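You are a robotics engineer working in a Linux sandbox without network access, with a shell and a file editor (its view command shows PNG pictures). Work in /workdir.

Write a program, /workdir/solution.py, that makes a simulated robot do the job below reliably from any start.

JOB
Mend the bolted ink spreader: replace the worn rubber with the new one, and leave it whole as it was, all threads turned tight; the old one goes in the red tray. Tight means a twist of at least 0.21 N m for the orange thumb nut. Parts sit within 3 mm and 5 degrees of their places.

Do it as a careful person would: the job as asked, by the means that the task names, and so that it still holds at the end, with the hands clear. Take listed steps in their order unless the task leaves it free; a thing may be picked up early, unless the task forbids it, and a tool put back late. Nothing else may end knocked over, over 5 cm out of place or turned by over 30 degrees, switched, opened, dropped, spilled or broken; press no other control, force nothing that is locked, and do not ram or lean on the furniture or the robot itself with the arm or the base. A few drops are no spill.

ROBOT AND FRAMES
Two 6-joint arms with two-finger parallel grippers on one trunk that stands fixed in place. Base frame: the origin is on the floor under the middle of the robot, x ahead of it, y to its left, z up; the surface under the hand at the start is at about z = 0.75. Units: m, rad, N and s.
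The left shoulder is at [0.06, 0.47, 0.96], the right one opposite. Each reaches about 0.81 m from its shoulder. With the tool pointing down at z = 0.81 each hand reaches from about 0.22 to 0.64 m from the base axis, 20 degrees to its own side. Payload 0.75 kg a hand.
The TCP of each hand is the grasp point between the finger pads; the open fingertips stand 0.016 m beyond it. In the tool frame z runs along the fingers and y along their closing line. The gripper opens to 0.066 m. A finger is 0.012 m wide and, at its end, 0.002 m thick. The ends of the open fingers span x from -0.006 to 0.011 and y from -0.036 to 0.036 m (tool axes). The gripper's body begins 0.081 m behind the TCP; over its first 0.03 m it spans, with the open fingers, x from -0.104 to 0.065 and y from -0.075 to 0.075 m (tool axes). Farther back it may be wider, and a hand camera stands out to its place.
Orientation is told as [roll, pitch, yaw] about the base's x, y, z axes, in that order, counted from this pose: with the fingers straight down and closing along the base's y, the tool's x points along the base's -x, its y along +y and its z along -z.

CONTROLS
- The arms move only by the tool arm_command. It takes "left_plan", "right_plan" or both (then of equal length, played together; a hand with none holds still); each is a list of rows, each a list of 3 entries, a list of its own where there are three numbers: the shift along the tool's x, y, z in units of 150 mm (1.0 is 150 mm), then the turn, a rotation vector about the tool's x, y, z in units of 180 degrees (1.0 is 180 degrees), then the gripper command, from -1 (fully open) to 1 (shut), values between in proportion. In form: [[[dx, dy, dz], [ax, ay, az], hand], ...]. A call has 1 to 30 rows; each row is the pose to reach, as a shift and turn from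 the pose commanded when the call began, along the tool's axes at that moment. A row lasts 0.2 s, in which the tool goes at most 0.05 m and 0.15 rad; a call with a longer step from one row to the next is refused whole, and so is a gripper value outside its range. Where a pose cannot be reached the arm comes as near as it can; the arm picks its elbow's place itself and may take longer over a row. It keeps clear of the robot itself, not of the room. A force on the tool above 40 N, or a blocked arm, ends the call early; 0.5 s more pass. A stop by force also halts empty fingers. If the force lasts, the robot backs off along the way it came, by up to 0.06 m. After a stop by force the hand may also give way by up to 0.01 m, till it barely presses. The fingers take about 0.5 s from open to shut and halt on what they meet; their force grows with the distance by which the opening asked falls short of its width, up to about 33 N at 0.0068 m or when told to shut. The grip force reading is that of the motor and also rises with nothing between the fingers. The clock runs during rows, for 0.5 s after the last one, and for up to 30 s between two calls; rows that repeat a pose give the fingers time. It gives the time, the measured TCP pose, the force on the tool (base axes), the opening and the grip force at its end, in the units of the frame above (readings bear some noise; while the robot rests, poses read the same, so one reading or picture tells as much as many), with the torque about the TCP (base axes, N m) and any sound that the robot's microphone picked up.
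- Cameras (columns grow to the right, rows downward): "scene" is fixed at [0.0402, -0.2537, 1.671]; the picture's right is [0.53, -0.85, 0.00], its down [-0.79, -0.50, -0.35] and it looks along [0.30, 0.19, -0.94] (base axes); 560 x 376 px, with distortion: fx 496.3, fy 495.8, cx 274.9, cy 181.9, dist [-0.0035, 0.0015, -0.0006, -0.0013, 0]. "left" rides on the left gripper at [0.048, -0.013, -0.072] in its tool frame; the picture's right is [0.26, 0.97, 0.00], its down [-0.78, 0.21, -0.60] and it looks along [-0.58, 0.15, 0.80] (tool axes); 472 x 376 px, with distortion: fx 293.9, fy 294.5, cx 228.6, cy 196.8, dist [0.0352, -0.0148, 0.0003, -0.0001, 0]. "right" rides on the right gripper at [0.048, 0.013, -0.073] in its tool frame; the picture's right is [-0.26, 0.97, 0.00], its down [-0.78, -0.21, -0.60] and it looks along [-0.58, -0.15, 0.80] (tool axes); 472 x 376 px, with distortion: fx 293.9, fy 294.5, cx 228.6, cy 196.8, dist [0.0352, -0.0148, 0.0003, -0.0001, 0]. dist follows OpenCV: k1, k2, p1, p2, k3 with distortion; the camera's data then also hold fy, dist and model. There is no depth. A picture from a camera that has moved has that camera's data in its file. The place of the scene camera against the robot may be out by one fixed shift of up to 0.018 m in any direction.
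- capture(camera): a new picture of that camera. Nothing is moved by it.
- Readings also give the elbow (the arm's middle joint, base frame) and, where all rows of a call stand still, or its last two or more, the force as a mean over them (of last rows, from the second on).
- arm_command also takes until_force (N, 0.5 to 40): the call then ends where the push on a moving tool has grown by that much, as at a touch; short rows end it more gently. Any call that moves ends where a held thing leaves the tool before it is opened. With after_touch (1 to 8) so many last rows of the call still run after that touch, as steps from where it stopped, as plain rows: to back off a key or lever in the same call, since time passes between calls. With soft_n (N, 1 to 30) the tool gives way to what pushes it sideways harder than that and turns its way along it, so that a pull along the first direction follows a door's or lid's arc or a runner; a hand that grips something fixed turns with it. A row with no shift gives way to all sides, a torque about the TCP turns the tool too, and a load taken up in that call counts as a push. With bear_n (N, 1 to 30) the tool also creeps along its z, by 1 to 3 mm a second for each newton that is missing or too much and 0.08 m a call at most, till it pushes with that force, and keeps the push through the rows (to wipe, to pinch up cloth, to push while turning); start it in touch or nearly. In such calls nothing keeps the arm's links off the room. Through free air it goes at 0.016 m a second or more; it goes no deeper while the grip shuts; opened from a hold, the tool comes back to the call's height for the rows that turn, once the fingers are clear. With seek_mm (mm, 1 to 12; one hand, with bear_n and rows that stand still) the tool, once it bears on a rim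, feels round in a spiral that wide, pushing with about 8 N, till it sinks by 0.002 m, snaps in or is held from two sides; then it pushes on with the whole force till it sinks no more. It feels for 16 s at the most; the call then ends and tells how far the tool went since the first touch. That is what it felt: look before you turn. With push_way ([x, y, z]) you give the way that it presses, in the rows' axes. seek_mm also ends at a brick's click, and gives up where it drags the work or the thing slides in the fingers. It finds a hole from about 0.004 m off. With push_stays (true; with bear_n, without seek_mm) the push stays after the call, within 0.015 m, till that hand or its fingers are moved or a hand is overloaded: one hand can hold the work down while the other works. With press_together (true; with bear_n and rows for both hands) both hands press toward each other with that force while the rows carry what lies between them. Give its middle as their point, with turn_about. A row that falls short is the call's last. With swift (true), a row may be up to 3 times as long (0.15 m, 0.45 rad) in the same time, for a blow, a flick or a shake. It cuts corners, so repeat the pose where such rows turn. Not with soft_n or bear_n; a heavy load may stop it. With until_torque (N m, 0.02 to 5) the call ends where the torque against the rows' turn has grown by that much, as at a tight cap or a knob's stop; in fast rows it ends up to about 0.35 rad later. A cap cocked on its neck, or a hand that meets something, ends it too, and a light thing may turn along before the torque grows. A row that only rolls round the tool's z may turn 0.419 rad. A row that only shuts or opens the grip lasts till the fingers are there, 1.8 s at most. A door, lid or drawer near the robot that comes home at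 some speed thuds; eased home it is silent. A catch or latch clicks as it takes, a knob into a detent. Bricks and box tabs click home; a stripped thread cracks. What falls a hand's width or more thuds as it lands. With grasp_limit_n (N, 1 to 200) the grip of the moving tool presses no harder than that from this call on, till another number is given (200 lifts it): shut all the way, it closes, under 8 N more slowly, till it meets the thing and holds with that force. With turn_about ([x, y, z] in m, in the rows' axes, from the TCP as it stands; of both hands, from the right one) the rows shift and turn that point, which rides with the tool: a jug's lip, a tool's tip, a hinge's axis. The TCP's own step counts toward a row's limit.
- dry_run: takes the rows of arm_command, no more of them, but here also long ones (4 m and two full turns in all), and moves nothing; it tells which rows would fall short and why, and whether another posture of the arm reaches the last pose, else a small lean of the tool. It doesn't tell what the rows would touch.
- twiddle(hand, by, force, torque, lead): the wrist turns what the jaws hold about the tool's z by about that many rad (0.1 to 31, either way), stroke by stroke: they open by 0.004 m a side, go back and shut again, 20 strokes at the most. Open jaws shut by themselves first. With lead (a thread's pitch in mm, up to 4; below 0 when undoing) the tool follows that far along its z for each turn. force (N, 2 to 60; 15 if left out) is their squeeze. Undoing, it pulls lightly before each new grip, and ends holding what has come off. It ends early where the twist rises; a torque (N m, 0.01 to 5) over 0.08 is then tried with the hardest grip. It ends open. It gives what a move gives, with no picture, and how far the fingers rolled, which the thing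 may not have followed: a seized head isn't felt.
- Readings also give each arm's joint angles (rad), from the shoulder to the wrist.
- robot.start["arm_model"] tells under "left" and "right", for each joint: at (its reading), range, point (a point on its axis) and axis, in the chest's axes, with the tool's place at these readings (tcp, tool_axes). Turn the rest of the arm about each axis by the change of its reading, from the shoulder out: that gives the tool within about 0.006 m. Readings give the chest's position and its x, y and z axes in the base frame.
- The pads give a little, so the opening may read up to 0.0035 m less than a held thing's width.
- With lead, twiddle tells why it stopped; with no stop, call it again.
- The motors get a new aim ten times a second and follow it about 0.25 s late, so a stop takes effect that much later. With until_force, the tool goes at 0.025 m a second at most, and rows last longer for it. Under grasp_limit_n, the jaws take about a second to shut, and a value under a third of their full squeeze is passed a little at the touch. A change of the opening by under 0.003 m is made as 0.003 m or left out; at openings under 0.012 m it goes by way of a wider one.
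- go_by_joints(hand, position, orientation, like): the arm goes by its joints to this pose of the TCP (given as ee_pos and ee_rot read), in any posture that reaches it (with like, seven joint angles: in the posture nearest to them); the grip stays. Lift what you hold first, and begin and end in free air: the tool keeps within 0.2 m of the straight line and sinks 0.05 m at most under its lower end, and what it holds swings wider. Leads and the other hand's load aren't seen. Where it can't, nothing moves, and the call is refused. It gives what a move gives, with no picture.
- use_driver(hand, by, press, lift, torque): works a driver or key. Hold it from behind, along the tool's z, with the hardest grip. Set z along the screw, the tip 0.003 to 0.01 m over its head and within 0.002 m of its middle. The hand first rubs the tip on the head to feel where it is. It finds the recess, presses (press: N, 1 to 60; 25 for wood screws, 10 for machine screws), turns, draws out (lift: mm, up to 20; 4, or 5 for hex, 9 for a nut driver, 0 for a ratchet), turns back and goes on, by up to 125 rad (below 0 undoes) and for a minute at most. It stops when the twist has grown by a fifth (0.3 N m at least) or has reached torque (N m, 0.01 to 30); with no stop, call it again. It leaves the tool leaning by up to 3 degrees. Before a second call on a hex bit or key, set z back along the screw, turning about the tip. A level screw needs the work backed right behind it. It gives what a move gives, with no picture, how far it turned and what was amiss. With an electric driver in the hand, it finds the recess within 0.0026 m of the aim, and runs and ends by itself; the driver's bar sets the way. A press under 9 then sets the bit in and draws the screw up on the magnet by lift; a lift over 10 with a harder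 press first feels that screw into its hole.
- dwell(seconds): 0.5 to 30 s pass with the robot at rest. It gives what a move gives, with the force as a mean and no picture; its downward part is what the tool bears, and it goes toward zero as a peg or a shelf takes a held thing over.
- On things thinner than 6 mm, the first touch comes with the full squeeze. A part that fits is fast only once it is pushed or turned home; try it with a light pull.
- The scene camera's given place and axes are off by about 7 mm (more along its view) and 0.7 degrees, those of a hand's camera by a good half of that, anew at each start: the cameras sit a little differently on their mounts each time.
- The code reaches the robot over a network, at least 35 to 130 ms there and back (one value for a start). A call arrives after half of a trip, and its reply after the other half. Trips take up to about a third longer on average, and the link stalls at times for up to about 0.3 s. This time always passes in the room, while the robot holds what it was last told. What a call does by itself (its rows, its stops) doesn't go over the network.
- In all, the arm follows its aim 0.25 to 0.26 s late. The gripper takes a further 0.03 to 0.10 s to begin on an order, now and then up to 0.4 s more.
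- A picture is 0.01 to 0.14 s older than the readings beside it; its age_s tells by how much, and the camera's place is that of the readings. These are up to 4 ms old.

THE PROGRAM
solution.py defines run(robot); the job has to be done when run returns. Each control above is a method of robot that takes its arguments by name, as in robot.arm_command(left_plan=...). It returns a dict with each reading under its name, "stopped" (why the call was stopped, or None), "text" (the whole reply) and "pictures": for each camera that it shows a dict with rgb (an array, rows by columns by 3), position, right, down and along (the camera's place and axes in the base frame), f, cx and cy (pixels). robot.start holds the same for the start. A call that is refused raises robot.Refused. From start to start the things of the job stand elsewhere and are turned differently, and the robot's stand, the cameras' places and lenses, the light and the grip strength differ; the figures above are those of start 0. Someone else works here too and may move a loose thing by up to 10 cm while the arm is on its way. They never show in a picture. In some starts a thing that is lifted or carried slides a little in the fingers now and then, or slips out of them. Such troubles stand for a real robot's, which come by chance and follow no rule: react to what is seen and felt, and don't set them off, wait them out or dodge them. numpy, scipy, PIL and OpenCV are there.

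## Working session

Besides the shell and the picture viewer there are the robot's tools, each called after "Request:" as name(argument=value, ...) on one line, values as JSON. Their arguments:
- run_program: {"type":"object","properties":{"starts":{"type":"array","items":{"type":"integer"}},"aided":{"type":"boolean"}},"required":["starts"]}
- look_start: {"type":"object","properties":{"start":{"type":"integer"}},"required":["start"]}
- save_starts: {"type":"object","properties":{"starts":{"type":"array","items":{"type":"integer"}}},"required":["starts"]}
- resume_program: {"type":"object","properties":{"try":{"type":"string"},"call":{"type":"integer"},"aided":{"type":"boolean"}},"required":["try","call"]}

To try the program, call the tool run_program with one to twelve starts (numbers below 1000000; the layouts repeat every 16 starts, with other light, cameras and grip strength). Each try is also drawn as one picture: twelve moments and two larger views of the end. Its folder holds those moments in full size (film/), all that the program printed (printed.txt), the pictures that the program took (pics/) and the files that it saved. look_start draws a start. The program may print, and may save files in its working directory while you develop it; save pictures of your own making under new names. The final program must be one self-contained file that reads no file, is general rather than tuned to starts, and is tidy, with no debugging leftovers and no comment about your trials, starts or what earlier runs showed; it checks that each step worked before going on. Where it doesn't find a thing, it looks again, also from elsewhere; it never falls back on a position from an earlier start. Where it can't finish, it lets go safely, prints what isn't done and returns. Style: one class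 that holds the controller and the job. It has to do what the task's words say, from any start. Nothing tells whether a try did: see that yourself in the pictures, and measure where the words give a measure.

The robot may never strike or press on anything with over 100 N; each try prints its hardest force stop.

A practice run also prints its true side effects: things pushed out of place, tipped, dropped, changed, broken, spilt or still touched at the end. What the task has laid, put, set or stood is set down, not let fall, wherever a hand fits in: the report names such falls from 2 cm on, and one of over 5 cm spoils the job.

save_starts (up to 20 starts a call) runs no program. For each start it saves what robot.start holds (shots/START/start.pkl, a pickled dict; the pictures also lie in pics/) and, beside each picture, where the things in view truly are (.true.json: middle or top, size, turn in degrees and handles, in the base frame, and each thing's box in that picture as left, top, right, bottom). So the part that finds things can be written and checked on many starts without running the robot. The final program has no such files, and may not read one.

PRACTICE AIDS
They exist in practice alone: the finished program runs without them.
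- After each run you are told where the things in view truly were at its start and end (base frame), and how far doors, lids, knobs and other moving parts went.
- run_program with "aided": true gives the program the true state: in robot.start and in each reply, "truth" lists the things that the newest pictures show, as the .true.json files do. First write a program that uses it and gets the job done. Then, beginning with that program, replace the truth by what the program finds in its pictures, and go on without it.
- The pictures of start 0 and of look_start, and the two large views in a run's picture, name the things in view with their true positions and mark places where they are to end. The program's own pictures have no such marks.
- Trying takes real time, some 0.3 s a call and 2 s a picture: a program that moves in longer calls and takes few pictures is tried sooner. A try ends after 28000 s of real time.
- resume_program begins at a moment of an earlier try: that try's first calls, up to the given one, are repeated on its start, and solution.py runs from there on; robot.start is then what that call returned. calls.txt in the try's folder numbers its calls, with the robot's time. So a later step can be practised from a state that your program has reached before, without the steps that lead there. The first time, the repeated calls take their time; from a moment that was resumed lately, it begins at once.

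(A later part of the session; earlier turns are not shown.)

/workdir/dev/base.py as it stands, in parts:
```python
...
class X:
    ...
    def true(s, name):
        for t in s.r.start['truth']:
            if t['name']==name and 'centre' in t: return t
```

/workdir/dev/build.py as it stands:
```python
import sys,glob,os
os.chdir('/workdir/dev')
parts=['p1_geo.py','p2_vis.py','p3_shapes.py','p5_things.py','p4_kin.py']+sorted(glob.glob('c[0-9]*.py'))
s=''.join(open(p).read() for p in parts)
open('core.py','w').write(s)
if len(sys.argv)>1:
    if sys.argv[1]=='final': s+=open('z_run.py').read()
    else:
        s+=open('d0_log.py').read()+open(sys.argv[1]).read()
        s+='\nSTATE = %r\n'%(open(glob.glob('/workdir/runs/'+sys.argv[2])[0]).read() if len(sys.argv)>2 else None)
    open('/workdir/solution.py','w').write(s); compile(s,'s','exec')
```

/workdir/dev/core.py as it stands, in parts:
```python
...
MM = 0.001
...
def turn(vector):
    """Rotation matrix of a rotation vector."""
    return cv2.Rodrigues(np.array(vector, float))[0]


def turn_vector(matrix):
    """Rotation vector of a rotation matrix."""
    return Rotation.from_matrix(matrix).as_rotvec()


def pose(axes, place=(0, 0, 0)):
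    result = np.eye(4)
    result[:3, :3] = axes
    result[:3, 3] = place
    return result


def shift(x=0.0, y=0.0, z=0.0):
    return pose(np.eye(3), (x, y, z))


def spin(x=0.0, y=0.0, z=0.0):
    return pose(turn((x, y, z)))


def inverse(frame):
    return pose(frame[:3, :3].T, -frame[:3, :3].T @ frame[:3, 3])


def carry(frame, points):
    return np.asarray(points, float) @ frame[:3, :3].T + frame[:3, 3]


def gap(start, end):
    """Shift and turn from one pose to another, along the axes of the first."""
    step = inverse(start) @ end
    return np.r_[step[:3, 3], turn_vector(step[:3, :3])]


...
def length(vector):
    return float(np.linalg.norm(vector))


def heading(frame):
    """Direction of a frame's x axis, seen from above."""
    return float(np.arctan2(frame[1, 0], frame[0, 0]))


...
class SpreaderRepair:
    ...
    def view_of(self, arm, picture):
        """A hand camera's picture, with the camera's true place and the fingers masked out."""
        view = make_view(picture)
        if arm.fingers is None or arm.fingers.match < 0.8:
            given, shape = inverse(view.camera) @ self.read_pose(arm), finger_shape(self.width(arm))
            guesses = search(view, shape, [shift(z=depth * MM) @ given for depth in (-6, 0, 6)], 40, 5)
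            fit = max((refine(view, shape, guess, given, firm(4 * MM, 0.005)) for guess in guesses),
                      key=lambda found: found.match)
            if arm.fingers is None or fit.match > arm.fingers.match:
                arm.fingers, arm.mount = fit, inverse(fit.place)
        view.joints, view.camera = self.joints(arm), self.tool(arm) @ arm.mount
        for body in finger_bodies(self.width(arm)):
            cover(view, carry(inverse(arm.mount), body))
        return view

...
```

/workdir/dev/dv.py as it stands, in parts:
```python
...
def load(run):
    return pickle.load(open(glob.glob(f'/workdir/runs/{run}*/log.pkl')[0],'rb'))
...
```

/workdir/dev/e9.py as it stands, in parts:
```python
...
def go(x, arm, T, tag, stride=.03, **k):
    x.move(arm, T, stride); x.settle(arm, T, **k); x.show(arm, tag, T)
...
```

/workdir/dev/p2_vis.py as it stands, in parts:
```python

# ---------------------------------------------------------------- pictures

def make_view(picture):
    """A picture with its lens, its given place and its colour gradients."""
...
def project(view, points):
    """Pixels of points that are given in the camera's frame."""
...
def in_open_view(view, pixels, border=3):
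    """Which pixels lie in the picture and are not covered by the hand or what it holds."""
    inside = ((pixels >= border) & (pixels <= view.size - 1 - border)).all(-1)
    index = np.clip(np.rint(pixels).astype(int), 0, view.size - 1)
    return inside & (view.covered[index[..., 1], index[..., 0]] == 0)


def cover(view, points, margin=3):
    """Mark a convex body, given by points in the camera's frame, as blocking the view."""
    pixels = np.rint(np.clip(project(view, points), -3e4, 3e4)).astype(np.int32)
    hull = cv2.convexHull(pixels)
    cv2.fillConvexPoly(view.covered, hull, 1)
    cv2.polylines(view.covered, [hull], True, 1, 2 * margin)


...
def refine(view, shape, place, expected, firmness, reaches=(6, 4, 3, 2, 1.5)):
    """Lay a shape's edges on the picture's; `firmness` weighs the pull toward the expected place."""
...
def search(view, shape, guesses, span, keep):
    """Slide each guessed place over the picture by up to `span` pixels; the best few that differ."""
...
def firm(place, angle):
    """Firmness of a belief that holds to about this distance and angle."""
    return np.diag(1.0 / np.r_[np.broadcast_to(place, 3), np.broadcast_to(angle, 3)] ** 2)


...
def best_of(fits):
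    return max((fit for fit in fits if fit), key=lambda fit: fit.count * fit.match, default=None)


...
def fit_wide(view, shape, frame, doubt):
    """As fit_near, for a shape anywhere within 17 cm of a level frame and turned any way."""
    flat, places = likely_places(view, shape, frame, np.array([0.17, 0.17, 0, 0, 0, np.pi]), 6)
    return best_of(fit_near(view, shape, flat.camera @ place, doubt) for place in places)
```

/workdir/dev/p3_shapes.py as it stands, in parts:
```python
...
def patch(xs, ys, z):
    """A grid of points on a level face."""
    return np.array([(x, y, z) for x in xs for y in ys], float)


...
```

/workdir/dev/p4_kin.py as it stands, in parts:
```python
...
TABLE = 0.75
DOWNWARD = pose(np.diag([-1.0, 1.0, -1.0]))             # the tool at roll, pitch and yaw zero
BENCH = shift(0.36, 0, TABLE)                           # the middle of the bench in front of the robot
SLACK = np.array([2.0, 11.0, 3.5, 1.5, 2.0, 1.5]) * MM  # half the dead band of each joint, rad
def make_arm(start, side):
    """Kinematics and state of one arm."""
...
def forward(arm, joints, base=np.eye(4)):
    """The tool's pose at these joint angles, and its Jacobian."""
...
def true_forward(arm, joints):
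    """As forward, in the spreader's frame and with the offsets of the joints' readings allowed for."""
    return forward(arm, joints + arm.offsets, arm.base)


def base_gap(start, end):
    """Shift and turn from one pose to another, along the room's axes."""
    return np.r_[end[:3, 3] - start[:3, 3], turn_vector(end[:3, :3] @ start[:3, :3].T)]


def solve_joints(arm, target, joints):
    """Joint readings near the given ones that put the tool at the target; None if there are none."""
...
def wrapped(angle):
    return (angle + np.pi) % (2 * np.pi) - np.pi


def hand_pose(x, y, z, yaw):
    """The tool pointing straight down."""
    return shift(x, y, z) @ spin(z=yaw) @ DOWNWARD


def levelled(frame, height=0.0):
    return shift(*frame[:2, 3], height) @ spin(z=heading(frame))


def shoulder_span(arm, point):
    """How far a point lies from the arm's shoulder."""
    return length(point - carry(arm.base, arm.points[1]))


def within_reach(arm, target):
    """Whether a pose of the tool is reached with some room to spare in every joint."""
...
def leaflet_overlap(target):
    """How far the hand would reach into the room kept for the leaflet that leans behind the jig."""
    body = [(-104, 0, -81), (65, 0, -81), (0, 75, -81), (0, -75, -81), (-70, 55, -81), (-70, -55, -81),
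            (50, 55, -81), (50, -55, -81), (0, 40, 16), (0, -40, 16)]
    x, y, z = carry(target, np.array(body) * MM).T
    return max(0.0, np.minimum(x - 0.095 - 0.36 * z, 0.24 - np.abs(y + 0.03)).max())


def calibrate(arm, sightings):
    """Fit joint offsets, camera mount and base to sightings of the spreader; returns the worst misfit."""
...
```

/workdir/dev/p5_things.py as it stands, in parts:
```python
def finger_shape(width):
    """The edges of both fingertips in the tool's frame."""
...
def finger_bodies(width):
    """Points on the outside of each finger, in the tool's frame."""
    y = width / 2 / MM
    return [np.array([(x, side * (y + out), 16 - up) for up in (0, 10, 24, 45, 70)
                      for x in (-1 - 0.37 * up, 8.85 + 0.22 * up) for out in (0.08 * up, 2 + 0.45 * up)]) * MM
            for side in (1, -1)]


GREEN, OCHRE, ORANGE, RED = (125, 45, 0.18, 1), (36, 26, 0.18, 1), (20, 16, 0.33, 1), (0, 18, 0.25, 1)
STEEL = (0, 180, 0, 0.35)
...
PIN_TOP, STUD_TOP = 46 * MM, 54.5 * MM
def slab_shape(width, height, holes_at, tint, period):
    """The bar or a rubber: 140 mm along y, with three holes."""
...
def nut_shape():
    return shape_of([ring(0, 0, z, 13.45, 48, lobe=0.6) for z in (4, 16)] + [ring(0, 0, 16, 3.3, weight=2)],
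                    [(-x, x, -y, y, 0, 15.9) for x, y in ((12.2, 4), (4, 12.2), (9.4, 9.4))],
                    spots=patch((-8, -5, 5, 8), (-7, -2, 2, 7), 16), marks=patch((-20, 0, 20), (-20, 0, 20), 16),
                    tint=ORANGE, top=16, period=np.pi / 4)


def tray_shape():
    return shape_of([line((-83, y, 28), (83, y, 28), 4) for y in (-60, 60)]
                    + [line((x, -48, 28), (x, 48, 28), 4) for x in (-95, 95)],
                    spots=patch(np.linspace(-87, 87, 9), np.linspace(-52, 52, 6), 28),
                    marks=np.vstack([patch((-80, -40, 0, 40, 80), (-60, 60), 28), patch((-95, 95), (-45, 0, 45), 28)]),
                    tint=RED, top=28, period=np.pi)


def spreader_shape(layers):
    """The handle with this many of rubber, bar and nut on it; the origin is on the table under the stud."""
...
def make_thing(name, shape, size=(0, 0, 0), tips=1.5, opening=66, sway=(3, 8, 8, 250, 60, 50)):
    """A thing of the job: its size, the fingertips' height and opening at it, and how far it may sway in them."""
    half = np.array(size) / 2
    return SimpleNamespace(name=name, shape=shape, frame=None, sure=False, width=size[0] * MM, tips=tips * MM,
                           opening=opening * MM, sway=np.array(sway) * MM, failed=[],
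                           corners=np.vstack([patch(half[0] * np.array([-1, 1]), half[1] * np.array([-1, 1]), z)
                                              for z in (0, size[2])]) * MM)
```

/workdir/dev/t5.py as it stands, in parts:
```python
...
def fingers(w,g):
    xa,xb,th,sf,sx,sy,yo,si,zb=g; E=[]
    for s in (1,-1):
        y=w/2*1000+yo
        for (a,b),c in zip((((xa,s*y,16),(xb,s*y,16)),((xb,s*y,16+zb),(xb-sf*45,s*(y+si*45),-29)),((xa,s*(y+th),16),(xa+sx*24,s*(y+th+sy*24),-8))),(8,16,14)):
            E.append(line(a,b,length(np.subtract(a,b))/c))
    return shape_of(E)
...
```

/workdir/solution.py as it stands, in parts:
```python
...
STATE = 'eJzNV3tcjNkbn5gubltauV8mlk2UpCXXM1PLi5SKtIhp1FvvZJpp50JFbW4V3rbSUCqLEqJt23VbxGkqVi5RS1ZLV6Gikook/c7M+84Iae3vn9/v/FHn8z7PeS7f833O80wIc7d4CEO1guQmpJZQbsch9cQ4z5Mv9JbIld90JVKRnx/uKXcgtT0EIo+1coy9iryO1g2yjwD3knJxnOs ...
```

```bash
cd /workdir/dev; cat > c1_arm.py <<'E'


# ---------------------------------------------------------------- the job

CLEAR = 0.068                                                 # height that passes over everything at the jig
CLOSE = np.array([6 * MM, 6 * MM, 5 * MM, 0.02, 0.02, 0.05])  # doubts about a thing's pose
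NEAR = np.array([0.012, 0.012, 0.012, 0.12, 0.1, 0.12])
LOOSE = np.array([0.015, 0.015, 0.02, 0.25, 0.15, 0.12])
BENCH_SPOTS = [(0.0, 0.0), (0.0, 0.25), (0.0, -0.25), (0.0, 0.45), (0.0, -0.45)]
SWING = 2.75                                                  # the wrist's roll to either side in a stroke
PITCH = 1 * MM


class Trouble(Exception):
    """A step did not work."""


class SpreaderRepair:
    """Arm control, perception and the job. Poses are in the spreader's frame: x away from the robot, z up."""

    def __init__(self, robot):
        self.robot = robot
        self.readings = dict(robot.start)
        self.arms = {side: make_arm(robot.start, side) for side in ("left", "right")}
        self.working = None
        self.spreader = make_thing("spreader", spreader_shape(3))
        self.tray = make_thing("red tray", tray_shape())
        self.nut = make_thing("thumb nut", nut_shape(), (27, 27, 16), 3, 44, (3, 6, 8, 40, 30, 400))
        self.bar = make_thing("clamp bar", slab_shape(24, 10, 0, STEEL, np.pi), (24, 140, 10), opening=40)
        self.worn, self.new = (make_thing(name, slab_shape(46, 9, 11, tint, 2 * np.pi), (46, 140, 9), opening=62)
                               for name, tint in (("worn rubber", OCHRE), ("new rubber", GREEN)))

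    # ------------------------------------------------------------ readings

    def call(self, control, **arguments):
        reply = getattr(self.robot, control)(**arguments)
        self.readings.update(reply)
        return reply

    def reading(self, arm, name):
        return np.array(self.readings[f"{arm.side}_{name}"], float)

    def width(self, arm):
        return float(self.reading(arm, "grip_width"))

    def read_pose(self, arm):
        axes = Rotation.from_euler("xyz", self.reading(arm, "ee_rot")).as_matrix()
        return pose(axes @ DOWNWARD[:3, :3], self.reading(arm, "ee_pos"))

    def joints(self, arm):
        """The joint readings, sharpened by the pose reading."""
        joints = self.reading(arm, "joint angles")[arm.used]
        frame, jacobian = forward(arm, joints)
        weights = 1 / np.repeat([0.2 * MM, 0.6 * MM], 3)
        matrix = np.vstack([jacobian * weights[:, None], np.eye(6) / (0.6 * MM)])
        error = np.r_[base_gap(frame, self.read_pose(arm)) * weights, np.zeros(6)]
        return joints + np.linalg.lstsq(matrix, error, rcond=None)[0]

    def tool(self, arm):
        return true_forward(arm, self.joints(arm))[0]

    def wrist(self, arm):
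        """The wrist's roll about the tool's z."""
        return arm.handed * self.joints(arm)[5]

    # ------------------------------------------------------------ motion

    def command(self, arm, steps, **options):
        """Play steps (shift and turn along the tool's axes) from the pose last commanded."""
        rows = [[(step[:3] / 0.15).tolist(), (step[3:] / np.pi).tolist(), arm.grip] for step in steps]
        stopped = self.call("arm_command", **{f"{arm.side}_plan": rows}, **options)["stopped"]
        if stopped and "until_torque" not in options:
            raise Trouble(f"the {arm.side} arm was stopped: {stopped}")
        return stopped

    def path_to(self, arm, target, stride):
        """Joint readings along a straight line to the target, the wrist turning the way that it can."""
        joints, start = self.joints(arm), self.tool(arm)
        end = solve_joints(arm, target, joints)
        if end is None:
            raise Trouble(f"a place is out of the {arm.side} arm's reach")
        roll = arm.handed * (wrapped(end[5]) - joints[5])
        way = base_gap(start, target @ spin(z=-roll))
        count = int(max(1, np.ceil(length(way[:3]) / stride), np.ceil((length(way[3:]) + abs(roll)) / 0.12)))
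        path = []
        for part in np.arange(1, count + 1) / count:
            between = pose(turn(part * way[3:]) @ start[:3, :3], start[:3, 3] + part * way[:3]) @ spin(z=part * roll)
            joints = solve_joints(arm, between, joints)
            if joints is None:
                raise Trouble(f"a path leaves the {arm.side} arm's reach")
            path.append(joints)
        return path

    def follow(self, arm, path):
        """Lead the joints through a path, each a dead band ahead of where it is to be, then ease off."""
        last = self.joints(arm)
        origin, aims = forward(arm, last)[0], []
        for joints in path:
            aims.append(joints + SLACK * np.clip((joints - last) * len(path) / (1.5 * MM), -1, 1))
            last = joints
        aims += [aims[-1], aims[-1], path[-1]]
        self.command(arm, [gap(origin, forward(arm, aim)[0]) for aim in aims])

    def move(self, arm, target, stride=0.03):
        for _ in range(5):
            path = self.path_to(arm, target, stride)
            self.follow(arm, path[:24])
            if len(path) <= 24:
                return

    def settle(self, arm, target, aside=0.6 * MM, height=1.2 * MM, tries=6):
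        """Creep onto a target in free air, leaving small errors to the light joints."""
        scale = np.array([aside, aside, height, 0.012, 0.012, 0.007])
        for _ in range(tries):
            joints = self.joints(arm)
            frame, jacobian = true_forward(arm, joints)
            error = base_gap(frame, target) / scale
            if length(error[:2]) < 1 and np.abs(error[2:]).max() < 1:
                return
            matrix = np.vstack([jacobian / scale[:, None], np.diag([1, 2, 1, 0.5, 0.5, 0.3]) / 0.03])
            step = np.linalg.lstsq(matrix, np.r_[error, np.zeros(6)], rcond=None)[0]
            self.follow(arm, [joints + 0.8 * step * min(1.0, 0.03 / np.abs(step).max())])

    def roll(self, arm, angle, pace=0.41, **options):
        """Turn the wrist alone."""
        count = max(1, int(np.ceil(abs(angle) / pace)))
        return self.command(arm, [np.r_[np.zeros(5), angle * (i + 1) / count] for i in range(count)], **options)

    def open_to(self, arm, width):
        arm.held, arm.grip = None, float(np.clip(1 - 2 * width / 0.066, -1, 1))
        self.command(arm, [np.zeros(6)] * 3)

    def shut(self, arm, force=200):
        arm.grip = 1.0
        self.command(arm, [np.zeros(6)] * 3, grasp_limit_n=force)

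    def raised(self, arm, target, height=CLEAR):
        """The target, lifted as far as needed for the fingertips and their load to be at this height."""
        points = np.array([(0, 0.033, 0.016), (0, -0.033, 0.016)])
        if arm.held:
            points = np.vstack([points, carry(arm.hold, arm.held.corners)])
        return shift(z=max(0.0, height - carry(target, points)[:, 2].min())) @ target

    def rise(self, arm):
        """Go straight up till the hand and its load clear the bench."""
        target = self.raised(arm, self.tool(arm))
        for _ in range(3):
            if target[2, 3] - self.tool(arm)[2, 3] > 4 * MM:
                self.move(arm, shift(z=2 * MM) @ target, 8 * MM if arm.held else 0.015)

    def travel(self, arm, target):
        """Go over the top of things to above the target, the other arm out of the way."""
        if self.working is not arm:
            self.park(self.other(arm))
            self.working = arm
        self.rise(arm)
        self.move(arm, self.raised(arm, target))

    def other(self, arm):
        return self.arms["right" if arm.side == "left" else "left"]

    def park(self, arm):
        sign = 1 if arm.side == "left" else -1
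        self.rise(arm)
        self.move(arm, arm.base @ hand_pose(0.3, 0.44 * sign, TABLE + 0.24, -0.5 * sign), 0.04)
E
cat > c2_look.py <<'E'

    # ------------------------------------------------------------ looking

    def view_of(self, arm, picture):
        """A hand camera's picture, with the camera's true place and the fingers masked out."""
        view = make_view(picture)
        if arm.fingers is None or arm.fingers.match < 0.85 and not arm.held:
            given, shape = inverse(view.camera) @ self.read_pose(arm), finger_shape(self.width(arm))
            guesses = search(view, shape, [shift(z=depth * MM) @ given for depth in (-6, 0, 6)], 40, 5)
            fit = max((refine(view, shape, guess, given, firm(4 * MM, 0.005)) for guess in guesses),
                      key=lambda found: found.match)
            if arm.fingers is None or fit.match > arm.fingers.match:
                arm.fingers, arm.mount = fit, inverse(fit.place)
        view.joints, view.camera, arm.view = self.joints(arm), self.tool(arm) @ arm.mount, view
        for body in finger_bodies(self.width(arm)):
            cover(view, carry(inverse(arm.mount), body))
        return view

    def look(self, arm):
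        """Take a picture; what the hand holds is measured in it and then masked out."""
        view = self.view_of(arm, self.call("capture", camera=arm.side)["pictures"][arm.side])
        if arm.held:
            view.held = fit_near(view, arm.held.shape, self.tool(arm) @ arm.hold, arm.held.sway)
            if view.held:
                arm.hold = arm.mount @ view.held.place
            cover(view, carry(inverse(arm.mount) @ arm.hold, arm.held.corners))
        return view

    def sight(self, thing, view, doubt, around=None):
        """Find a thing in a view: where it was, or else anywhere round a spot."""
        fit = fit_near(view, thing.shape, thing.frame, doubt) if thing.frame is not None else None
        if around is not None and not (fit and fit.match > 0.85):
            heights = (0.0,) if thing in (self.spreader, self.tray) else (0.008, 0.035)
            fit = best_of([fit] + [fit_wide(view, thing.shape, shift(*around, height), LOOSE) for height in heights])
        if fit and -0.04 < fit.frame[2, 3] < 0.07:
            thing.frame, thing.sure = fit.frame, True
            return fit
        return None

    def best_view(self, arm, marks, choices, used):
        """Of (cost, pose) choices, a reachable one that shows the marks and differs from those used."""
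        here = self.tool(arm)

        def cost(choice):
            price, target = choice
            seen = in_open_view(arm.view, project(arm.view, carry(inverse(target @ arm.mount), marks))).mean()
            alike = sum(np.exp(-length(gap(other, target) / ([0.08] * 3 + [0.9] * 3)) ** 2) for other in used)
            return (price - 6 * seen + 4 * alike + 100 * leaflet_overlap(target)
                    + 0.1 * length(gap(here, target)[3:]))

        return next((target for _, target in sorted(choices, key=cost)
                     if leaflet_overlap(target) < 0.01 and within_reach(arm, target)), None)

    def viewpoint(self, arm, marks, height, used):
        """A pose for the empty hand to look at these marks from."""
        choices = [(8 * (abs(back - 0.02) + rise),
                    shift(*marks.mean(0)) @ hand_pose(0, 0, height + rise, yaw) @ shift(x=back))
                   for yaw in np.arange(24) * np.pi / 12 for back in (0.0, 0.03, 0.07, 0.12, 0.16, 0.2)
                   for rise in (0.0, 0.03, 0.06)]
        return self.best_view(arm, marks, choices, used)

    def seek(self, thing):
        """Look for a thing where it was, then round about, then all over the bench."""
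        spots = BENCH_SPOTS + [(-0.1, y) for y in (0.0, 0.15, -0.15, 0.3, -0.3)]
        if thing.frame is not None:
            steps = [(0, 0), (0, 0), (0, 0.11), (0, -0.11), (-0.09, 0), (0.09, 0)]
            spots = [thing.frame[:2, 3] + step for step in steps] + spots
        used = []
        for spot in spots:
            marks = np.r_[spot, 0.015] + patch((-80, 0, 80), (-80, 0, 80), 0) * MM
            for arm in sorted(self.arms.values(), key=lambda arm: shoulder_span(arm, marks[4])):
                target = self.viewpoint(arm, marks, 0.13, used)
                if target is not None:
                    used.append(target)
                    self.travel(arm, target)
                    if self.sight(thing, self.look(arm), LOOSE, spot):
                        return
                    break
        raise Trouble(f"the {thing.name} is nowhere to be seen")

    def survey(self):
        """Rough places of the spreader, the tray and the new rubber, from the first pictures."""
        pictures = self.robot.start["pictures"]
        views = [self.view_of(arm, pictures[side]) for side, arm in self.arms.items()] + [make_view(pictures["scene"])]
        views[2].camera = inverse(BENCH) @ views[2].camera
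        for thing, height in ((self.spreader, 0.0), (self.tray, 0.0), (self.new, 0.012)):
            fits = (fit_wide(view, thing.shape, shift(x + 0.05, y, height), LOOSE)
                    for x, y in BENCH_SPOTS[:3] for view in views)
            thing.frame = next((fit.frame for fit in fits if fit and fit.match > 0.84), None)
        if self.spreader.frame is None:
            self.seek(self.spreader)

    def take_bearings(self, arm):
        """Look at the spreader from several sides and fit the arm's model to what is seen."""
        used, sightings = [], []
        for _ in range(7):
            target = self.viewpoint(arm, carry(self.spreader.frame, self.spreader.shape.marks), 0.085, used)
            if target is None:
                break
            used.append(target)
            self.travel(arm, target)
            fit = self.sight(self.spreader, self.look(arm), LOOSE, self.spreader.frame[:2, 3])
            if fit and fit.match > 0.75:
                sightings.append(fit)
                before = arm.base
                misfit = calibrate(arm, sightings)
                self.spreader.frame, used = np.eye(4), [arm.base @ inverse(before) @ target for target in used]
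                if len(sightings) >= 3 and misfit < 6:
                    return
                if misfit >= 6:
                    sightings.pop(0)
        raise Trouble(f"the {arm.side} hand gets no good view of the spreader")

    def find_bearings(self):
        """Make the spreader the origin for both arms; returns the arm nearer to it."""
        self.survey()
        origin = inverse(levelled(self.spreader.frame))
        for thing in (self.spreader, self.tray, self.new):
            thing.frame = None if thing.frame is None else origin @ thing.frame
        for arm in self.arms.values():
            arm.base = origin @ arm.base
        near, far = sorted(self.arms.values(), key=lambda arm: shoulder_span(arm, np.zeros(3)))
        self.take_bearings(far)
        self.take_bearings(near)
        return near
E
cat > c3_hand.py <<'E'

    # ------------------------------------------------------------ handling

    def grips(self, part):
        """Ways to hold a part, as (cost, the tool's pose in the part's frame)."""
        if part is self.nut:
            return [(0.0, hand_pose(0, 0, part.tips + 0.016, yaw)) for yaw in np.arange(8) * np.pi / 4]
        return [(abs(along) / 0.02 + abs(lean) / 0.15,
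                 shift(y=along, z=part.tips + 5 * MM * abs(lean)) @ spin(x=lean)
                 @ hand_pose(0, 0, 0.016, yaw) @ shift(x=-3 * MM))
                for yaw in (np.pi / 2, -np.pi / 2) for along in (0, 0.02, -0.02, 0.035, -0.035)
                for lean in (0, 0.12, -0.12, 0.24, -0.24, 0.36, -0.36)]

    def plan(self, part, goal, limit):
        """The handiest arm, grip and end place to take a part to a goal in one go; None if there is none."""
        choices = []
        for price, grip in self.grips(part):
            start = part.frame @ grip
            price += sum(3 * np.exp(-length(gap(other, start) / ([0.015] * 3 + [0.5] * 3)) ** 2)
                         for other in part.failed)
            for place in goal.places:
                end = goal.base.frame @ place @ grip
                overlap = max(leaflet_overlap(start), leaflet_overlap(end))
                turning = 0.1 * length(gap(start, end)[3:])
                choices += [(price + 100 * overlap + turning + 0.3 * (arm is not self.working)
                             + 0.05 * length(gap(self.tool(arm), start)[3:]), arm, grip, place)
                            for arm in self.arms.values() if overlap < 0.035]
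        for price, arm, grip, place in sorted(choices, key=lambda choice: choice[0]):
            poses = [frame @ grip for frame in (part.frame, goal.base.frame @ place)]
            if price <= limit + 3 * len(part.failed) and all(
                    within_reach(arm, shift(z=rise) @ target) for target in poses for rise in (0, 0.1 - target[2, 3])):
                return arm, grip, place
        return None

    def holds(self, arm, part):
        return abs(self.width(arm) + 1.5 * MM - part.width) < 3.5 * MM

    def pick(self, arm, part, grip):
        """Look at a part from close above, grip it, lift it and measure how it lies in the hand."""
        expected, part.sure = part.frame, False
        self.travel(arm, shift(z=0.045) @ expected @ grip @ shift(x=0.01))
        if not self.sight(part, self.look(arm), NEAR, expected[:2, 3]):
            raise Trouble(f"the {part.name} is not where it was")
        if length((part.frame - expected)[:3, 3]) > 0.02 or length(gap(expected, part.frame)[3:]) > 0.4:
            raise Trouble(f"the {part.name} has moved")
        target, part.sure = part.frame @ grip, False
        self.open_to(arm, part.opening)
        self.move(arm, target @ shift(z=-0.014), 0.015)
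        self.settle(arm, target @ shift(z=-0.014), 2 * MM, 2 * MM)
        self.move(arm, target, 7 * MM)
        self.settle(arm, target, 0.8 * MM, 0.8 * MM, tries=3)
        if not self.sight(part, self.look(arm), CLOSE):
            raise Trouble(f"the {part.name} is not between the fingers")
        part.sure = False
        part.failed.append(target)
        if gap(part.frame @ grip, self.tool(arm))[2] < -4 * MM:
            raise Trouble(f"the fingers do not get down beside the {part.name}")
        self.shut(arm, 15 if part is self.nut else 200)
        if not self.holds(arm, part):
            raise Trouble(f"the {part.name} was not gripped")
        self.take_up(arm, part)
        part.failed.pop()

    def take_up(self, arm, part):
        """Note how a part that has just been gripped lies in the hand, and lift it."""
        hold = inverse(self.tool(arm)) @ part.frame
        hold[1, 3] = 0.0
        arm.held, arm.hold = part, hold
        self.rise(arm)
        self.check_hold(arm)

    def check_hold(self, arm):
        view = self.look(arm)
        if not (self.holds(arm, arm.held) and view.held):
            raise Trouble(f"the {arm.held.name} is not well in the hand")
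        return view

    def face_goal(self, arm, goal, place):
        """Bring the part beside its goal, and measure both in one picture."""
        used, base = [], goal.base
        for attempt in range(5):
            over = self.raised(arm, base.frame @ place @ inverse(arm.hold))
            if base.shape is None:
                self.travel(arm, over)
                return self.check_hold(arm)
            choices = [(10 * length((x, y, z)), shift(x, y, z) @ over) for z in (0, 0.03, 0.06)
                       for x in np.arange(-4, 5) * 0.015 for y in np.arange(-3, 4) * 0.02]
            target = self.best_view(arm, carry(base.frame, base.shape.marks), choices, used)
            if target is None:
                break
            used.append(target)
            self.travel(arm, target)
            expected, view = base.frame, self.check_hold(arm)
            if (self.sight(base, view, CLOSE if base is self.spreader and not attempt else NEAR,
                           expected[:2, 3] if attempt else None)
                    and length((base.frame - expected)[:3, 3]) < 0.02):
                return view
        raise Trouble(f"the {base.name} is not seen")

    def lay(self, arm, frame):
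        """Set the held part down at a frame and let go."""
        part, target = arm.held, frame @ inverse(arm.hold)
        self.travel(arm, target)
        self.move(arm, shift(z=0.012) @ target, 0.015)
        self.settle(arm, shift(z=0.012) @ target, 2 * MM, 2 * MM, tries=2)
        self.move(arm, shift(z=-2 * MM) @ target, 5 * MM)
        self.let_go(arm, part, frame)

    def let_go(self, arm, part, frame):
        self.open_to(arm, part.opening)
        part.frame = frame
        self.rise(arm)

    def thread_on(self, arm, frame, stages):
        """Lower the held part over the posts, checking at each stage (a height) that it has gone down."""
        target = frame @ inverse(arm.hold)
        above = shift(z=STUD_TOP + 4 * MM - frame[2, 3]) @ target
        self.move(arm, shift(z=6 * MM) @ above, 0.015)
        self.move(arm, above, 0.015)
        self.settle(arm, above, 0.5 * MM, tries=8)
        for height in stages:
            stage = shift(z=height - frame[2, 3]) @ target
            self.move(arm, stage, 3 * MM)
            if self.tool(arm)[2, 3] - stage[2, 3] > 3 * MM:
                raise Trouble(f"the {arm.held.name} does not go over the posts")

    def put(self, arm, goal, place):
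        part = arm.held
        self.face_goal(arm, goal, place)
        frame = goal.base.frame @ place
        if goal.base is self.spreader:
            self.thread_on(arm, frame, (STUD_TOP - 6 * MM, PIN_TOP - 6 * MM))
            self.move(arm, shift(z=-1.5 * MM) @ frame @ inverse(arm.hold), 4 * MM)
            self.let_go(arm, part, frame)
        else:
            self.lay(arm, frame)
        self.sight(part, self.look(arm), NEAR)

    def lies_at(self, part, goal):
        if not part.sure:
            return False
        return any(np.all(np.abs(gap(goal.base.frame @ place, part.frame)) < goal.leeway) for place in goal.places)

    def recover(self, arm):
        """After a mishap: open the hand if it has lost its load, and lift it clear."""
        part = arm.held
        if part:
            part.frame = levelled(self.tool(arm) @ arm.hold, 0.01)
        if not (part and self.holds(arm, part)):
            self.open_to(arm, 0.066 if part else min(0.066, max(0.04, self.width(arm) + 0.012)))
        self.rise(arm)

    def bring(self, part, goal):
        """Take a part to its goal, by way of the relay place if no arm reaches both ends."""
        arm, leg, place, trouble = self.working, goal, goal.places[0], None
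        for _ in range(10):
            try:
                if not arm.held:
                    for thing in (part, goal.base):
                        if not thing.sure:
                            self.seek(thing)
                    if self.lies_at(part, goal):
                        return
                    leg, found = goal, self.plan(part, goal, goal.limit)
                    if not found:
                        leg, found = self.relay, self.plan(part, self.relay, np.inf)
                    if not found:
                        raise Trouble(f"the {part.name} is out of reach")
                    arm, grip, place = found
                    self.pick(arm, part, grip)
                self.put(arm, leg, place)
                if self.lies_at(part, goal):
                    return
            except Trouble as error:
                trouble = error
                self.note(error)
                arm = self.working
                self.recover(arm)
        raise Trouble(f"the {part.name} did not get to its place ({trouble})")

    def note(self, error):
        print("trying again:", error)
E
cat > c4_job.py <<'E'

    # ------------------------------------------------------------ the nut

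    def nut_pose(self, arm, underside):
        """The tool round the nut on the stud, with the wrist rolled as it is."""
        place = carry(self.spreader.frame, (0, 0, underside + self.nut.tips + 0.016))
        return hand_pose(*place, heading(self.tool(arm)) + np.pi)

    def grip_nut(self, arm, underside, wrist, force):
        """Wind the open hand back round the nut and grip it."""
        self.open_to(arm, 0.038)
        self.roll(arm, wrist - self.wrist(arm))
        self.settle(arm, self.nut_pose(arm, underside), 0.8 * MM, 1.5 * MM, tries=4)
        self.shut(arm, force)
        if not self.holds(arm, self.nut):
            raise Trouble("the thumb nut is not between the fingers")

    def reach_nut(self, arm, underside):
        self.travel(arm, shift(z=0.025) @ self.nut_pose(arm, underside))
        if not self.sight(self.spreader, self.look(arm), CLOSE):
            raise Trouble("the spreader is not where it was")
        self.move(arm, self.nut_pose(arm, underside), 0.01)

    def unscrew(self, arm):
        """Turn the nut off the stud; ends holding it."""
        self.reach_nut(arm, 0.044)
        turns = 0.0
        for stroke in range(14):
            self.grip_nut(arm, 0.044 + min(turns, 7) * PITCH, SWING, 15 if stroke else 200)
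            self.roll(arm, -2 * SWING)
            turns += SWING / np.pi
            if turns > 6.9:
                break
        self.nut.frame = self.tool(arm) @ inverse(hand_pose(0, 0, self.nut.tips + 0.016, np.pi / 2))
        self.take_up(arm, self.nut)

    # ------------------------------------------------------------ the whole

    def goal(self, base, places, leeway, limit=np.inf):
        """Places on a base where a part may end, the leeway (mm and mrad) and the dearest grip allowed."""
        return SimpleNamespace(base=base, places=places, leeway=np.array(leeway) * MM, limit=limit)

    def set_out(self, main):
        side = 1 if main.side == "left" else -1
        bench = SimpleNamespace(name="bench", shape=None, frame=np.eye(4), sure=True)
        both = lambda frame: [frame, frame @ spin(z=np.pi)]
        self.nut_rest = self.goal(bench, [shift(-0.1, 0.075 * side) @ spin(z=yaw) for yaw in np.arange(8) * np.pi / 4], (20, 20, 6, 200, 200, 500))
        self.bar_rest = self.goal(bench, both(shift(-0.1, -0.025 * side)), (15, 15, 6, 100, 150, 200))
        self.relay = self.goal(self.bar, both(shift(z=0.01)), (0,) * 6)
        self.in_tray = self.goal(self.tray, both(shift(z=0.004) @ spin(z=np.pi / 2)), (33, 22, 6, 70, 120, 500))
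        self.rubber_seat = self.goal(self.spreader, [shift(-0.011, 0, 0.025)], (2.5, 2.5, 2.2, 30, 60, 35), 2.5)
        self.bar_seat = self.goal(self.spreader, both(shift(z=0.034)), (2.5, 2.5, 2.2, 30, 80, 35))
E
cat > e10.py <<'E'
def experiment(x):
    main = x.main = x.find_bearings(); x.set_out(main); x.mark('bearings')
    x.unscrew(main); x.mark('off')
    x.bring(x.nut, x.nut_rest); x.mark('nut')
    x.spreader.shape = spreader_shape(2); x.bar.frame, x.bar.sure = x.spreader.frame @ shift(z=.034), True
    x.bring(x.bar, x.bar_rest); x.mark('bar')
    x.spreader.shape = spreader_shape(1); x.worn.frame, x.worn.sure = x.spreader.frame @ shift(-.011, 0, .025), True
    x.bring(x.worn, x.in_tray); x.mark('worn')
    x.spreader.shape = spreader_shape(0)
    x.bring(x.new, x.rubber_seat); x.mark('new')
    x.spreader.shape = spreader_shape(1)
    x.bring(x.bar, x.bar_seat); x.mark('baron')
    x.spreader.shape = spreader_shape(2)
E
cat > d0_log.py <<'E'


import pickle, base64, zlib, traceback, time
np.set_printoptions(precision=2, suppress=True, linewidth=170)
_fit_near = fit_near
FITS = []
def fit_near(view, shape, frame, doubt):
    f = _fit_near(view, shape, frame, doubt)
    if len(FITS) < 4000: FITS.append((getattr(view, 'n', 0), shape, frame, doubt, f and (f.frame, f.match, f.count / f.total, f.tint)))
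    return f
class Dev(SpreaderRepair):
    def __init__(self, robot, state=None):
        self.log = []; self.out = open('dev.txt', 'w'); self.n = 0
        super().__init__(robot)
        if state is not None:
            self.__dict__.update(pickle.loads(zlib.decompress(base64.b64decode(state))))
            self.robot = robot; self.readings.update(robot.start)
    def say(self, *a):
        print('[%d %.0fs]' % (self.n, self.readings['clock']), *a, file=self.out, flush=True)
    def note(self, e):
        self.say('TROUBLE', e); print(self.n, e)
    def call(self, control, **k):
        r = super().call(control, **k); self.n += 1
        rr = {a: b for a, b in r.items() if a != 'pictures'}
        if control == 'capture':
            rr['picture'] = {**r['pictures'][k['camera']]}; rr['picture']['rgb'] = np.array(rr['picture']['rgb'], np.uint8)
        self.log.append((self.n, control, k, rr))
        extra = ' / '.join(l for l in r['text'].split('\n') if l and not l.startswith(('left_', 'right_', 'chest', 'clock')))
        if r.get('stopped') or control not in ('arm_command', 'capture') or any(x in k for x in ('bear_n', 'until_torque')) or 'sound' in extra.lower() or 'heard' in extra.lower():
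            self.say(control, {a: b for a, b in k.items() if 'plan' not in a}, 'STOP:', r.get('stopped'), '|', extra)
        return r
    def view_of(self, arm, picture):
        v = super().view_of(arm, picture); v.n = self.n
        if self.log:
            self.log[-1][3]['state'] = dict(camera=v.camera, joints=v.joints, mount=arm.mount, offsets=arm.offsets, width=self.width(arm), covered=np.packbits(v.covered), side=arm.side, base=arm.base)
        return v
    def look(self, arm):
        v = super().look(arm)
        if arm.held:
            self.log[-1][3]['state']['covered2'] = np.packbits(v.covered)
            f = v.held
            self.say('  held', arm.held.name, f and '%.2f %.2f' % (f.match, f.count / f.total), arm.hold[:3, 3] * 1000, 'up', arm.hold[:3, 2] * 57.3, self.versus(arm.held.name, self.tool(arm) @ arm.hold))
        return v
    NAMES = {'spreader': ('spreader handle', (31, 0, 33.3)), 'red tray': ('red tray', (0, 0, 14)), 'thumb nut': ('orange thumb nut', (0, 0, 8)), 'clamp bar': ('clamp bar', (0, 0, 5)), 'worn rubber': ('worn rubber', (0, 0, 4.5)), 'new rubber': ('new rubber', (0, 0, 4.5))}
    def versus(self, name, frame):
        T = {t['name']: t for t in self.readings.get('truth') or [] if 'centre' in t}
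        if 'spreader jig' in T: self.S0 = np.array(T['spreader jig']['centre']) - (.02, 0, .012)
        n, c = self.NAMES[name]
        if n not in T or not hasattr(self, 'S0'): return ''
        return 'err %s tilt %s' % ((carry(frame, np.array(c) * MM) - (np.array(T[n]['centre']) - self.S0)) * 1000, T[n]['tilt'])
    def sight(self, thing, view, doubt, around=None):
        f = super().sight(thing, view, doubt, around)
        self.say('  sight', thing.name, *(['%.2f %.2f %.2f' % (f.match, f.count / f.total, f.tint), f.frame[:3, 3] * 1000, np.degrees(turn_vector(f.frame[:3, :3])), self.versus(thing.name, f.frame)] if f else ['NONE']))
        return f
    def show(self, arm, tag, target=None):
        T = self.tool(arm)
        e = base_gap(target, T) * 1000 if target is not None else T[:3, 3] * 1000
        self.say(tag, arm.side[0], e, 'q6 %.2f' % self.wrist(arm), 'F', self.reading(arm, 'contact_force'), 'M', self.reading(arm, 'torque'), 'w %.1f' % (self.width(arm) * 1000), self.reading(arm, 'grip_force'))
    def move(self, arm, target, stride=.03):
        super().move(arm, target, stride); self.show(arm, 'move %s' % (target[:3, 3] * 1000).round(), target)
    def settle(self, arm, target, *a, **k):
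        n = self.n; super().settle(arm, target, *a, **k); self.show(arm, 'settle x%d' % (self.n - n), target)
    def shut(self, arm, force=200):
        super().shut(arm, force); self.show(arm, 'shut')
    def plan(self, part, goal, limit):
        r = super().plan(part, goal, limit)
        self.say('PLAN', part.name, '->', goal.base.name, r and (r[0].side, r[1][:3, 3] * 1000, r[1][:3, 2], r[1][:3, 0], round(heading(r[2]), 2)))
        return r
    def take_bearings(self, arm):
        super().take_bearings(arm); self.say('BEARINGS', arm.side, 'offsets', arm.offsets * 1000, 'fingers %.2f' % arm.fingers.match, 'S', inverse(arm.base)[:3, 3] * 1000, '%.1f' % np.degrees(heading(arm.base)))
    def mark(self, name):
        d = {a: b for a, b in self.__dict__.items() if a not in ('log', 'out', 'robot')}
        d['readings'] = {a: b for a, b in self.readings.items() if a not in ('pictures', 'truth', 'text')}
        views = {s: a.view for s, a in self.arms.items()}
        for a in self.arms.values(): a.view = SimpleNamespace(**{k: getattr(a.view, k) for k in ('focal', 'middle', 'dist', 'size', 'covered')})
        open('state_%s_%d.txt' % (name, self.n), 'wb').write(base64.b64encode(zlib.compress(pickle.dumps(d))))
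        for s, a in self.arms.items(): a.view = views[s]
        self.say('MARK', name)
    def save(self):
        pickle.dump(self.log, open('log.pkl', 'wb')); pickle.dump(FITS, open('fits.pkl', 'wb'))
def run(robot):
    x = Dev(robot, STATE); t = time.time()
    try: experiment(x)
    except Exception: x.say(traceback.format_exc()); print(traceback.format_exc()[-400:])
    finally: x.save(); print('calls', x.n, 'clock', x.readings['clock'], 'real %.0f' % (time.time() - t))
E
python3 build.py e10.py && echo ok
```

```text
ok
```

```bash
cd /workdir/dev; cat > t17.py <<'E'
from dv import *
import json,time
class R: pass
for st in range(int(sys.argv[1]),int(sys.argv[2])):
    r=R(); r.start=pickle.load(open(f'../shots/{st}/start.pkl','rb')); x=SpreaderRepair(r)
    T={}
    for f in glob.glob(f'../shots/{st}/pics/*.true.json'):
        for t in json.load(open(f))['things']:
            if 'centre' in t: T[t['name']]=t
    S=shift(*T['clamp bar']['centre'][:2],.75)
    x.seek=lambda t:None
    t0=time.time(); x.survey(); o=[st,'%.0fs'%(time.time()-t0)]
    for th,n in ((x.spreader,'clamp bar'),(x.tray,'red tray'),(x.new,'new rubber')):
        o.append(None if th.frame is None else (((BENCH@th.frame)[:2,3]-T[n]['centre'][:2])*1000).round())
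    print(*o)
    for a in x.arms.values(): a.base=inverse(S)
    near,far=sorted(x.arms.values(),key=lambda a:shoulder_span(a,np.zeros(3))); x.set_out(near); x.working=near
    fr=lambda n,dz,y0:inverse(S)@shift(*T[n]['centre'])@shift(z=-dz)@spin(z=np.radians(T[n]['yaw']+y0))
    x.spreader.frame=np.eye(4); x.tray.frame=fr('red tray',.014,90); x.new.frame=fr('new rubber',.0045,90); x.worn.frame=shift(-.011,0,.025); x.bar.frame=x.bar_rest.places[0]
    def P(part,goal,lim):
        t0=time.time(); p=x.plan(part,goal,lim); return p and '%s along %.0f lean %.2f (%.1fs)'%(p[0].side,p[1][1,3]*1000,p[1][1,2],time.time()-t0)
    print('   worn',P(x.worn,x.in_tray,np.inf),'| new',P(x.new,x.rubber_seat,2.5),'| relay',P(x.new,x.relay,np.inf))
    used=[];t0=time.time()
    for i in range(3):
        v=x.viewpoint(far,x.spreader.shape.marks,.085,used); used.append(v)
    print('   far',far.side,*[((v[:3,3]*1000).round(),round(np.degrees(wrapped(heading(v)+np.pi)))) for v in used],'%.1fs'%(time.time()-t0),flush=True)
E
(python3 t17.py 0 8 > /tmp/a.txt 2>&1 &  python3 t17.py 8 16 > /tmp/b.txt 2>&1; wait); cat /tmp/a.txt /tmp/b.txt | sed 's/array//g'
```

```text
0 7s [-9.  7.] [8. 5.] [-4.  8.]
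   worn right along 3 lean 0.00 (0.1s) | new right along 7 lean -0.24 (0.1s) | relay left along -5 lean 0.12 (0.1s)
   far left (([-101.,   60.,  131.]), -30) (([  3., 120., 131.]), -90) (([-97., 173., 131.]), -60) 0.2s
1 8s [-4.  2.] [14. -4.] [  5. -15.]
   worn right along 1 lean 0.12 (0.2s) | new left along 3 lean 0.00 (0.1s) | relay left along 3 lean 0.00 (0.1s)
   far right (([-12., -26., 131.]), 60) (([-157.,    0.,  131.]), 0) (([  63., -104.,  131.]), 120) 0.2s
2 16s [ 7. 12.] [18. 10.] None
   worn right along 3 lean 0.00 (0.1s) | new left along 3 lean 0.00 (0.1s) | relay left along 3 lean 0.00 (0.1s)
   far left (([-23., -15., 131.]), 30) (([ -5.,  29., 131.]), -75) (([  3.,   0., 161.]), 165) 0.2s
3 11s [ -5. -12.] [  8. -14.] [-4. -9.]
   worn right along 3 lean 0.00 (0.1s) | new left along -3 lean 0.00 (0.1s) | relay left along -3 lean 0.00 (0.1s)
   far right (([-12., -26., 131.]), 60) (([-113.,   31.,  131.]), -15) (([ 24., -21., 131.]), 135) 0.3s
4 9s [  7. -32.] [-0. 12.] [20. -8.]
   worn right along 3 lean 0.00 (0.1s) | new left along 3 lean 0.00 (0.1s) | relay left along 3 lean 0.00 (0.1s)
   far left (([-12.,  26., 131.]), -60) (([-113.,  -31.,  131.]), 15) (([ 88.,  85., 131.]), -135) 0.3s
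5 8s [ -7. -23.] [ -7. -11.] [-22. -19.]
   worn right along 3 lean 0.00 (0.1s) | new None | relay left along -1 lean -0.12 (0.1s)
   far left (([-101.,   60.,  131.]), -30) (([  3., 120., 131.]), -90) (([-97., 173., 131.]), -60) 0.2s
6 7s [16. -6.] [1. 3.] [10. -7.]
   worn right along 3 lean 0.00 (0.1s) | new left along 3 lean 0.00 (0.1s) | relay left along 3 lean 0.00 (0.1s)
   far right (([-12., -26., 131.]), 60) (([ 24., -21., 131.]), 135) (([-26.,   8., 131.]), -15) 0.3s
7 9s [-11.  23.] [-1.  8.] [  2. -16.]
   worn right along -3 lean 0.35 (0.3s) | new left along -3 lean 0.00 (0.1s) | relay left along -3 lean 0.00 (0.1s)
   far right (([-47., -49., 131.]), 45) (([  34., -116.,  131.]), 105) (([-157.,    0.,  131.]), 0) 0.2s
8 11s [-4.  4.] [-13.   7.] [ 2. 11.]
   worn right along 1 lean 0.12 (0.2s) | new left along 3 lean 0.00 (0.1s) | relay left along 3 lean 0.00 (0.1s)
   far right (([-58., -35., 131.]), 30) (([ 21., -68., 131.]), 105) (([-152.,   41.,  131.]), -15) 0.3s
9 8s [2. 4.] [6. 5.] [9. 2.]
   worn right along 3 lean 0.00 (0.1s) | new None | relay left along 5 lean -0.12 (0.1s)
   far left (([-101.,   60.,  131.]), -30) (([  3., 120., 131.]), -90) (([-97., 173., 131.]), -60) 0.2s
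10 9s [10.  2.] [16. -0.] [-12.   9.]
   worn right along 3 lean 0.00 (0.1s) | new None | relay left along -23 lean 0.35 (0.4s)
   far left (([-77., 139., 131.]), -60) (([-170.,  100.,  131.]), -30) (([  3., 200., 131.]), -90) 0.3s
11 8s [-8. 13.] [ 30. -47.] [-12.  15.]
   worn right along 3 lean 0.00 (0.1s) | new None | relay left along 3 lean 0.00 (0.1s)
   far left (([-113.,   31.,  131.]), -15) (([  3., 120., 131.]), -90) (([-139.,  141.,  131.]), -45) 0.2s
12 11s [ 3. 16.] [-11.  14.] [ 6. 15.]
   worn right along 3 lean 0.00 (0.1s) | new left along -1 lean -0.12 (0.1s) | relay left along -3 lean 0.00 (0.1s)
   far left (([-18.,  21., 131.]), -45) (([ 38.,  61., 131.]), -120) (([-117.,    0.,  131.]), 0) 0.2s
13 16s None [8. 8.] [19. 10.]
   worn right along 3 lean 0.00 (0.1s) | new None | relay left along 3 lean -0.35 (0.3s)
   far left (([-110.,  113.,  131.]), -45) (([  3., 160., 131.]), -90) (([-170.,  100.,  191.]), -30) 0.3s
14 17s None [-14.  20.] [-24. -50.]
   worn right along 3 lean 0.00 (0.1s) | new None | relay left along 7 lean -0.24 (0.2s)
   far left (([-82.,  85., 131.]), -45) (([ 44., 155., 131.]), -105) (([-49., 193., 131.]), -75) 0.3s
15 8s [-21.   8.] [-18.  17.] [ 2. -1.]
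   worn right along 3 lean 0.00 (0.1s) | new left along 3 lean 0.00 (0.1s) | relay left along 3 lean 0.00 (0.1s)
   far left (([-12.,  26., 131.]), -60) (([-26.,  -8., 131.]), 15) (([ 52.,  49., 131.]), -135) 0.3s
```

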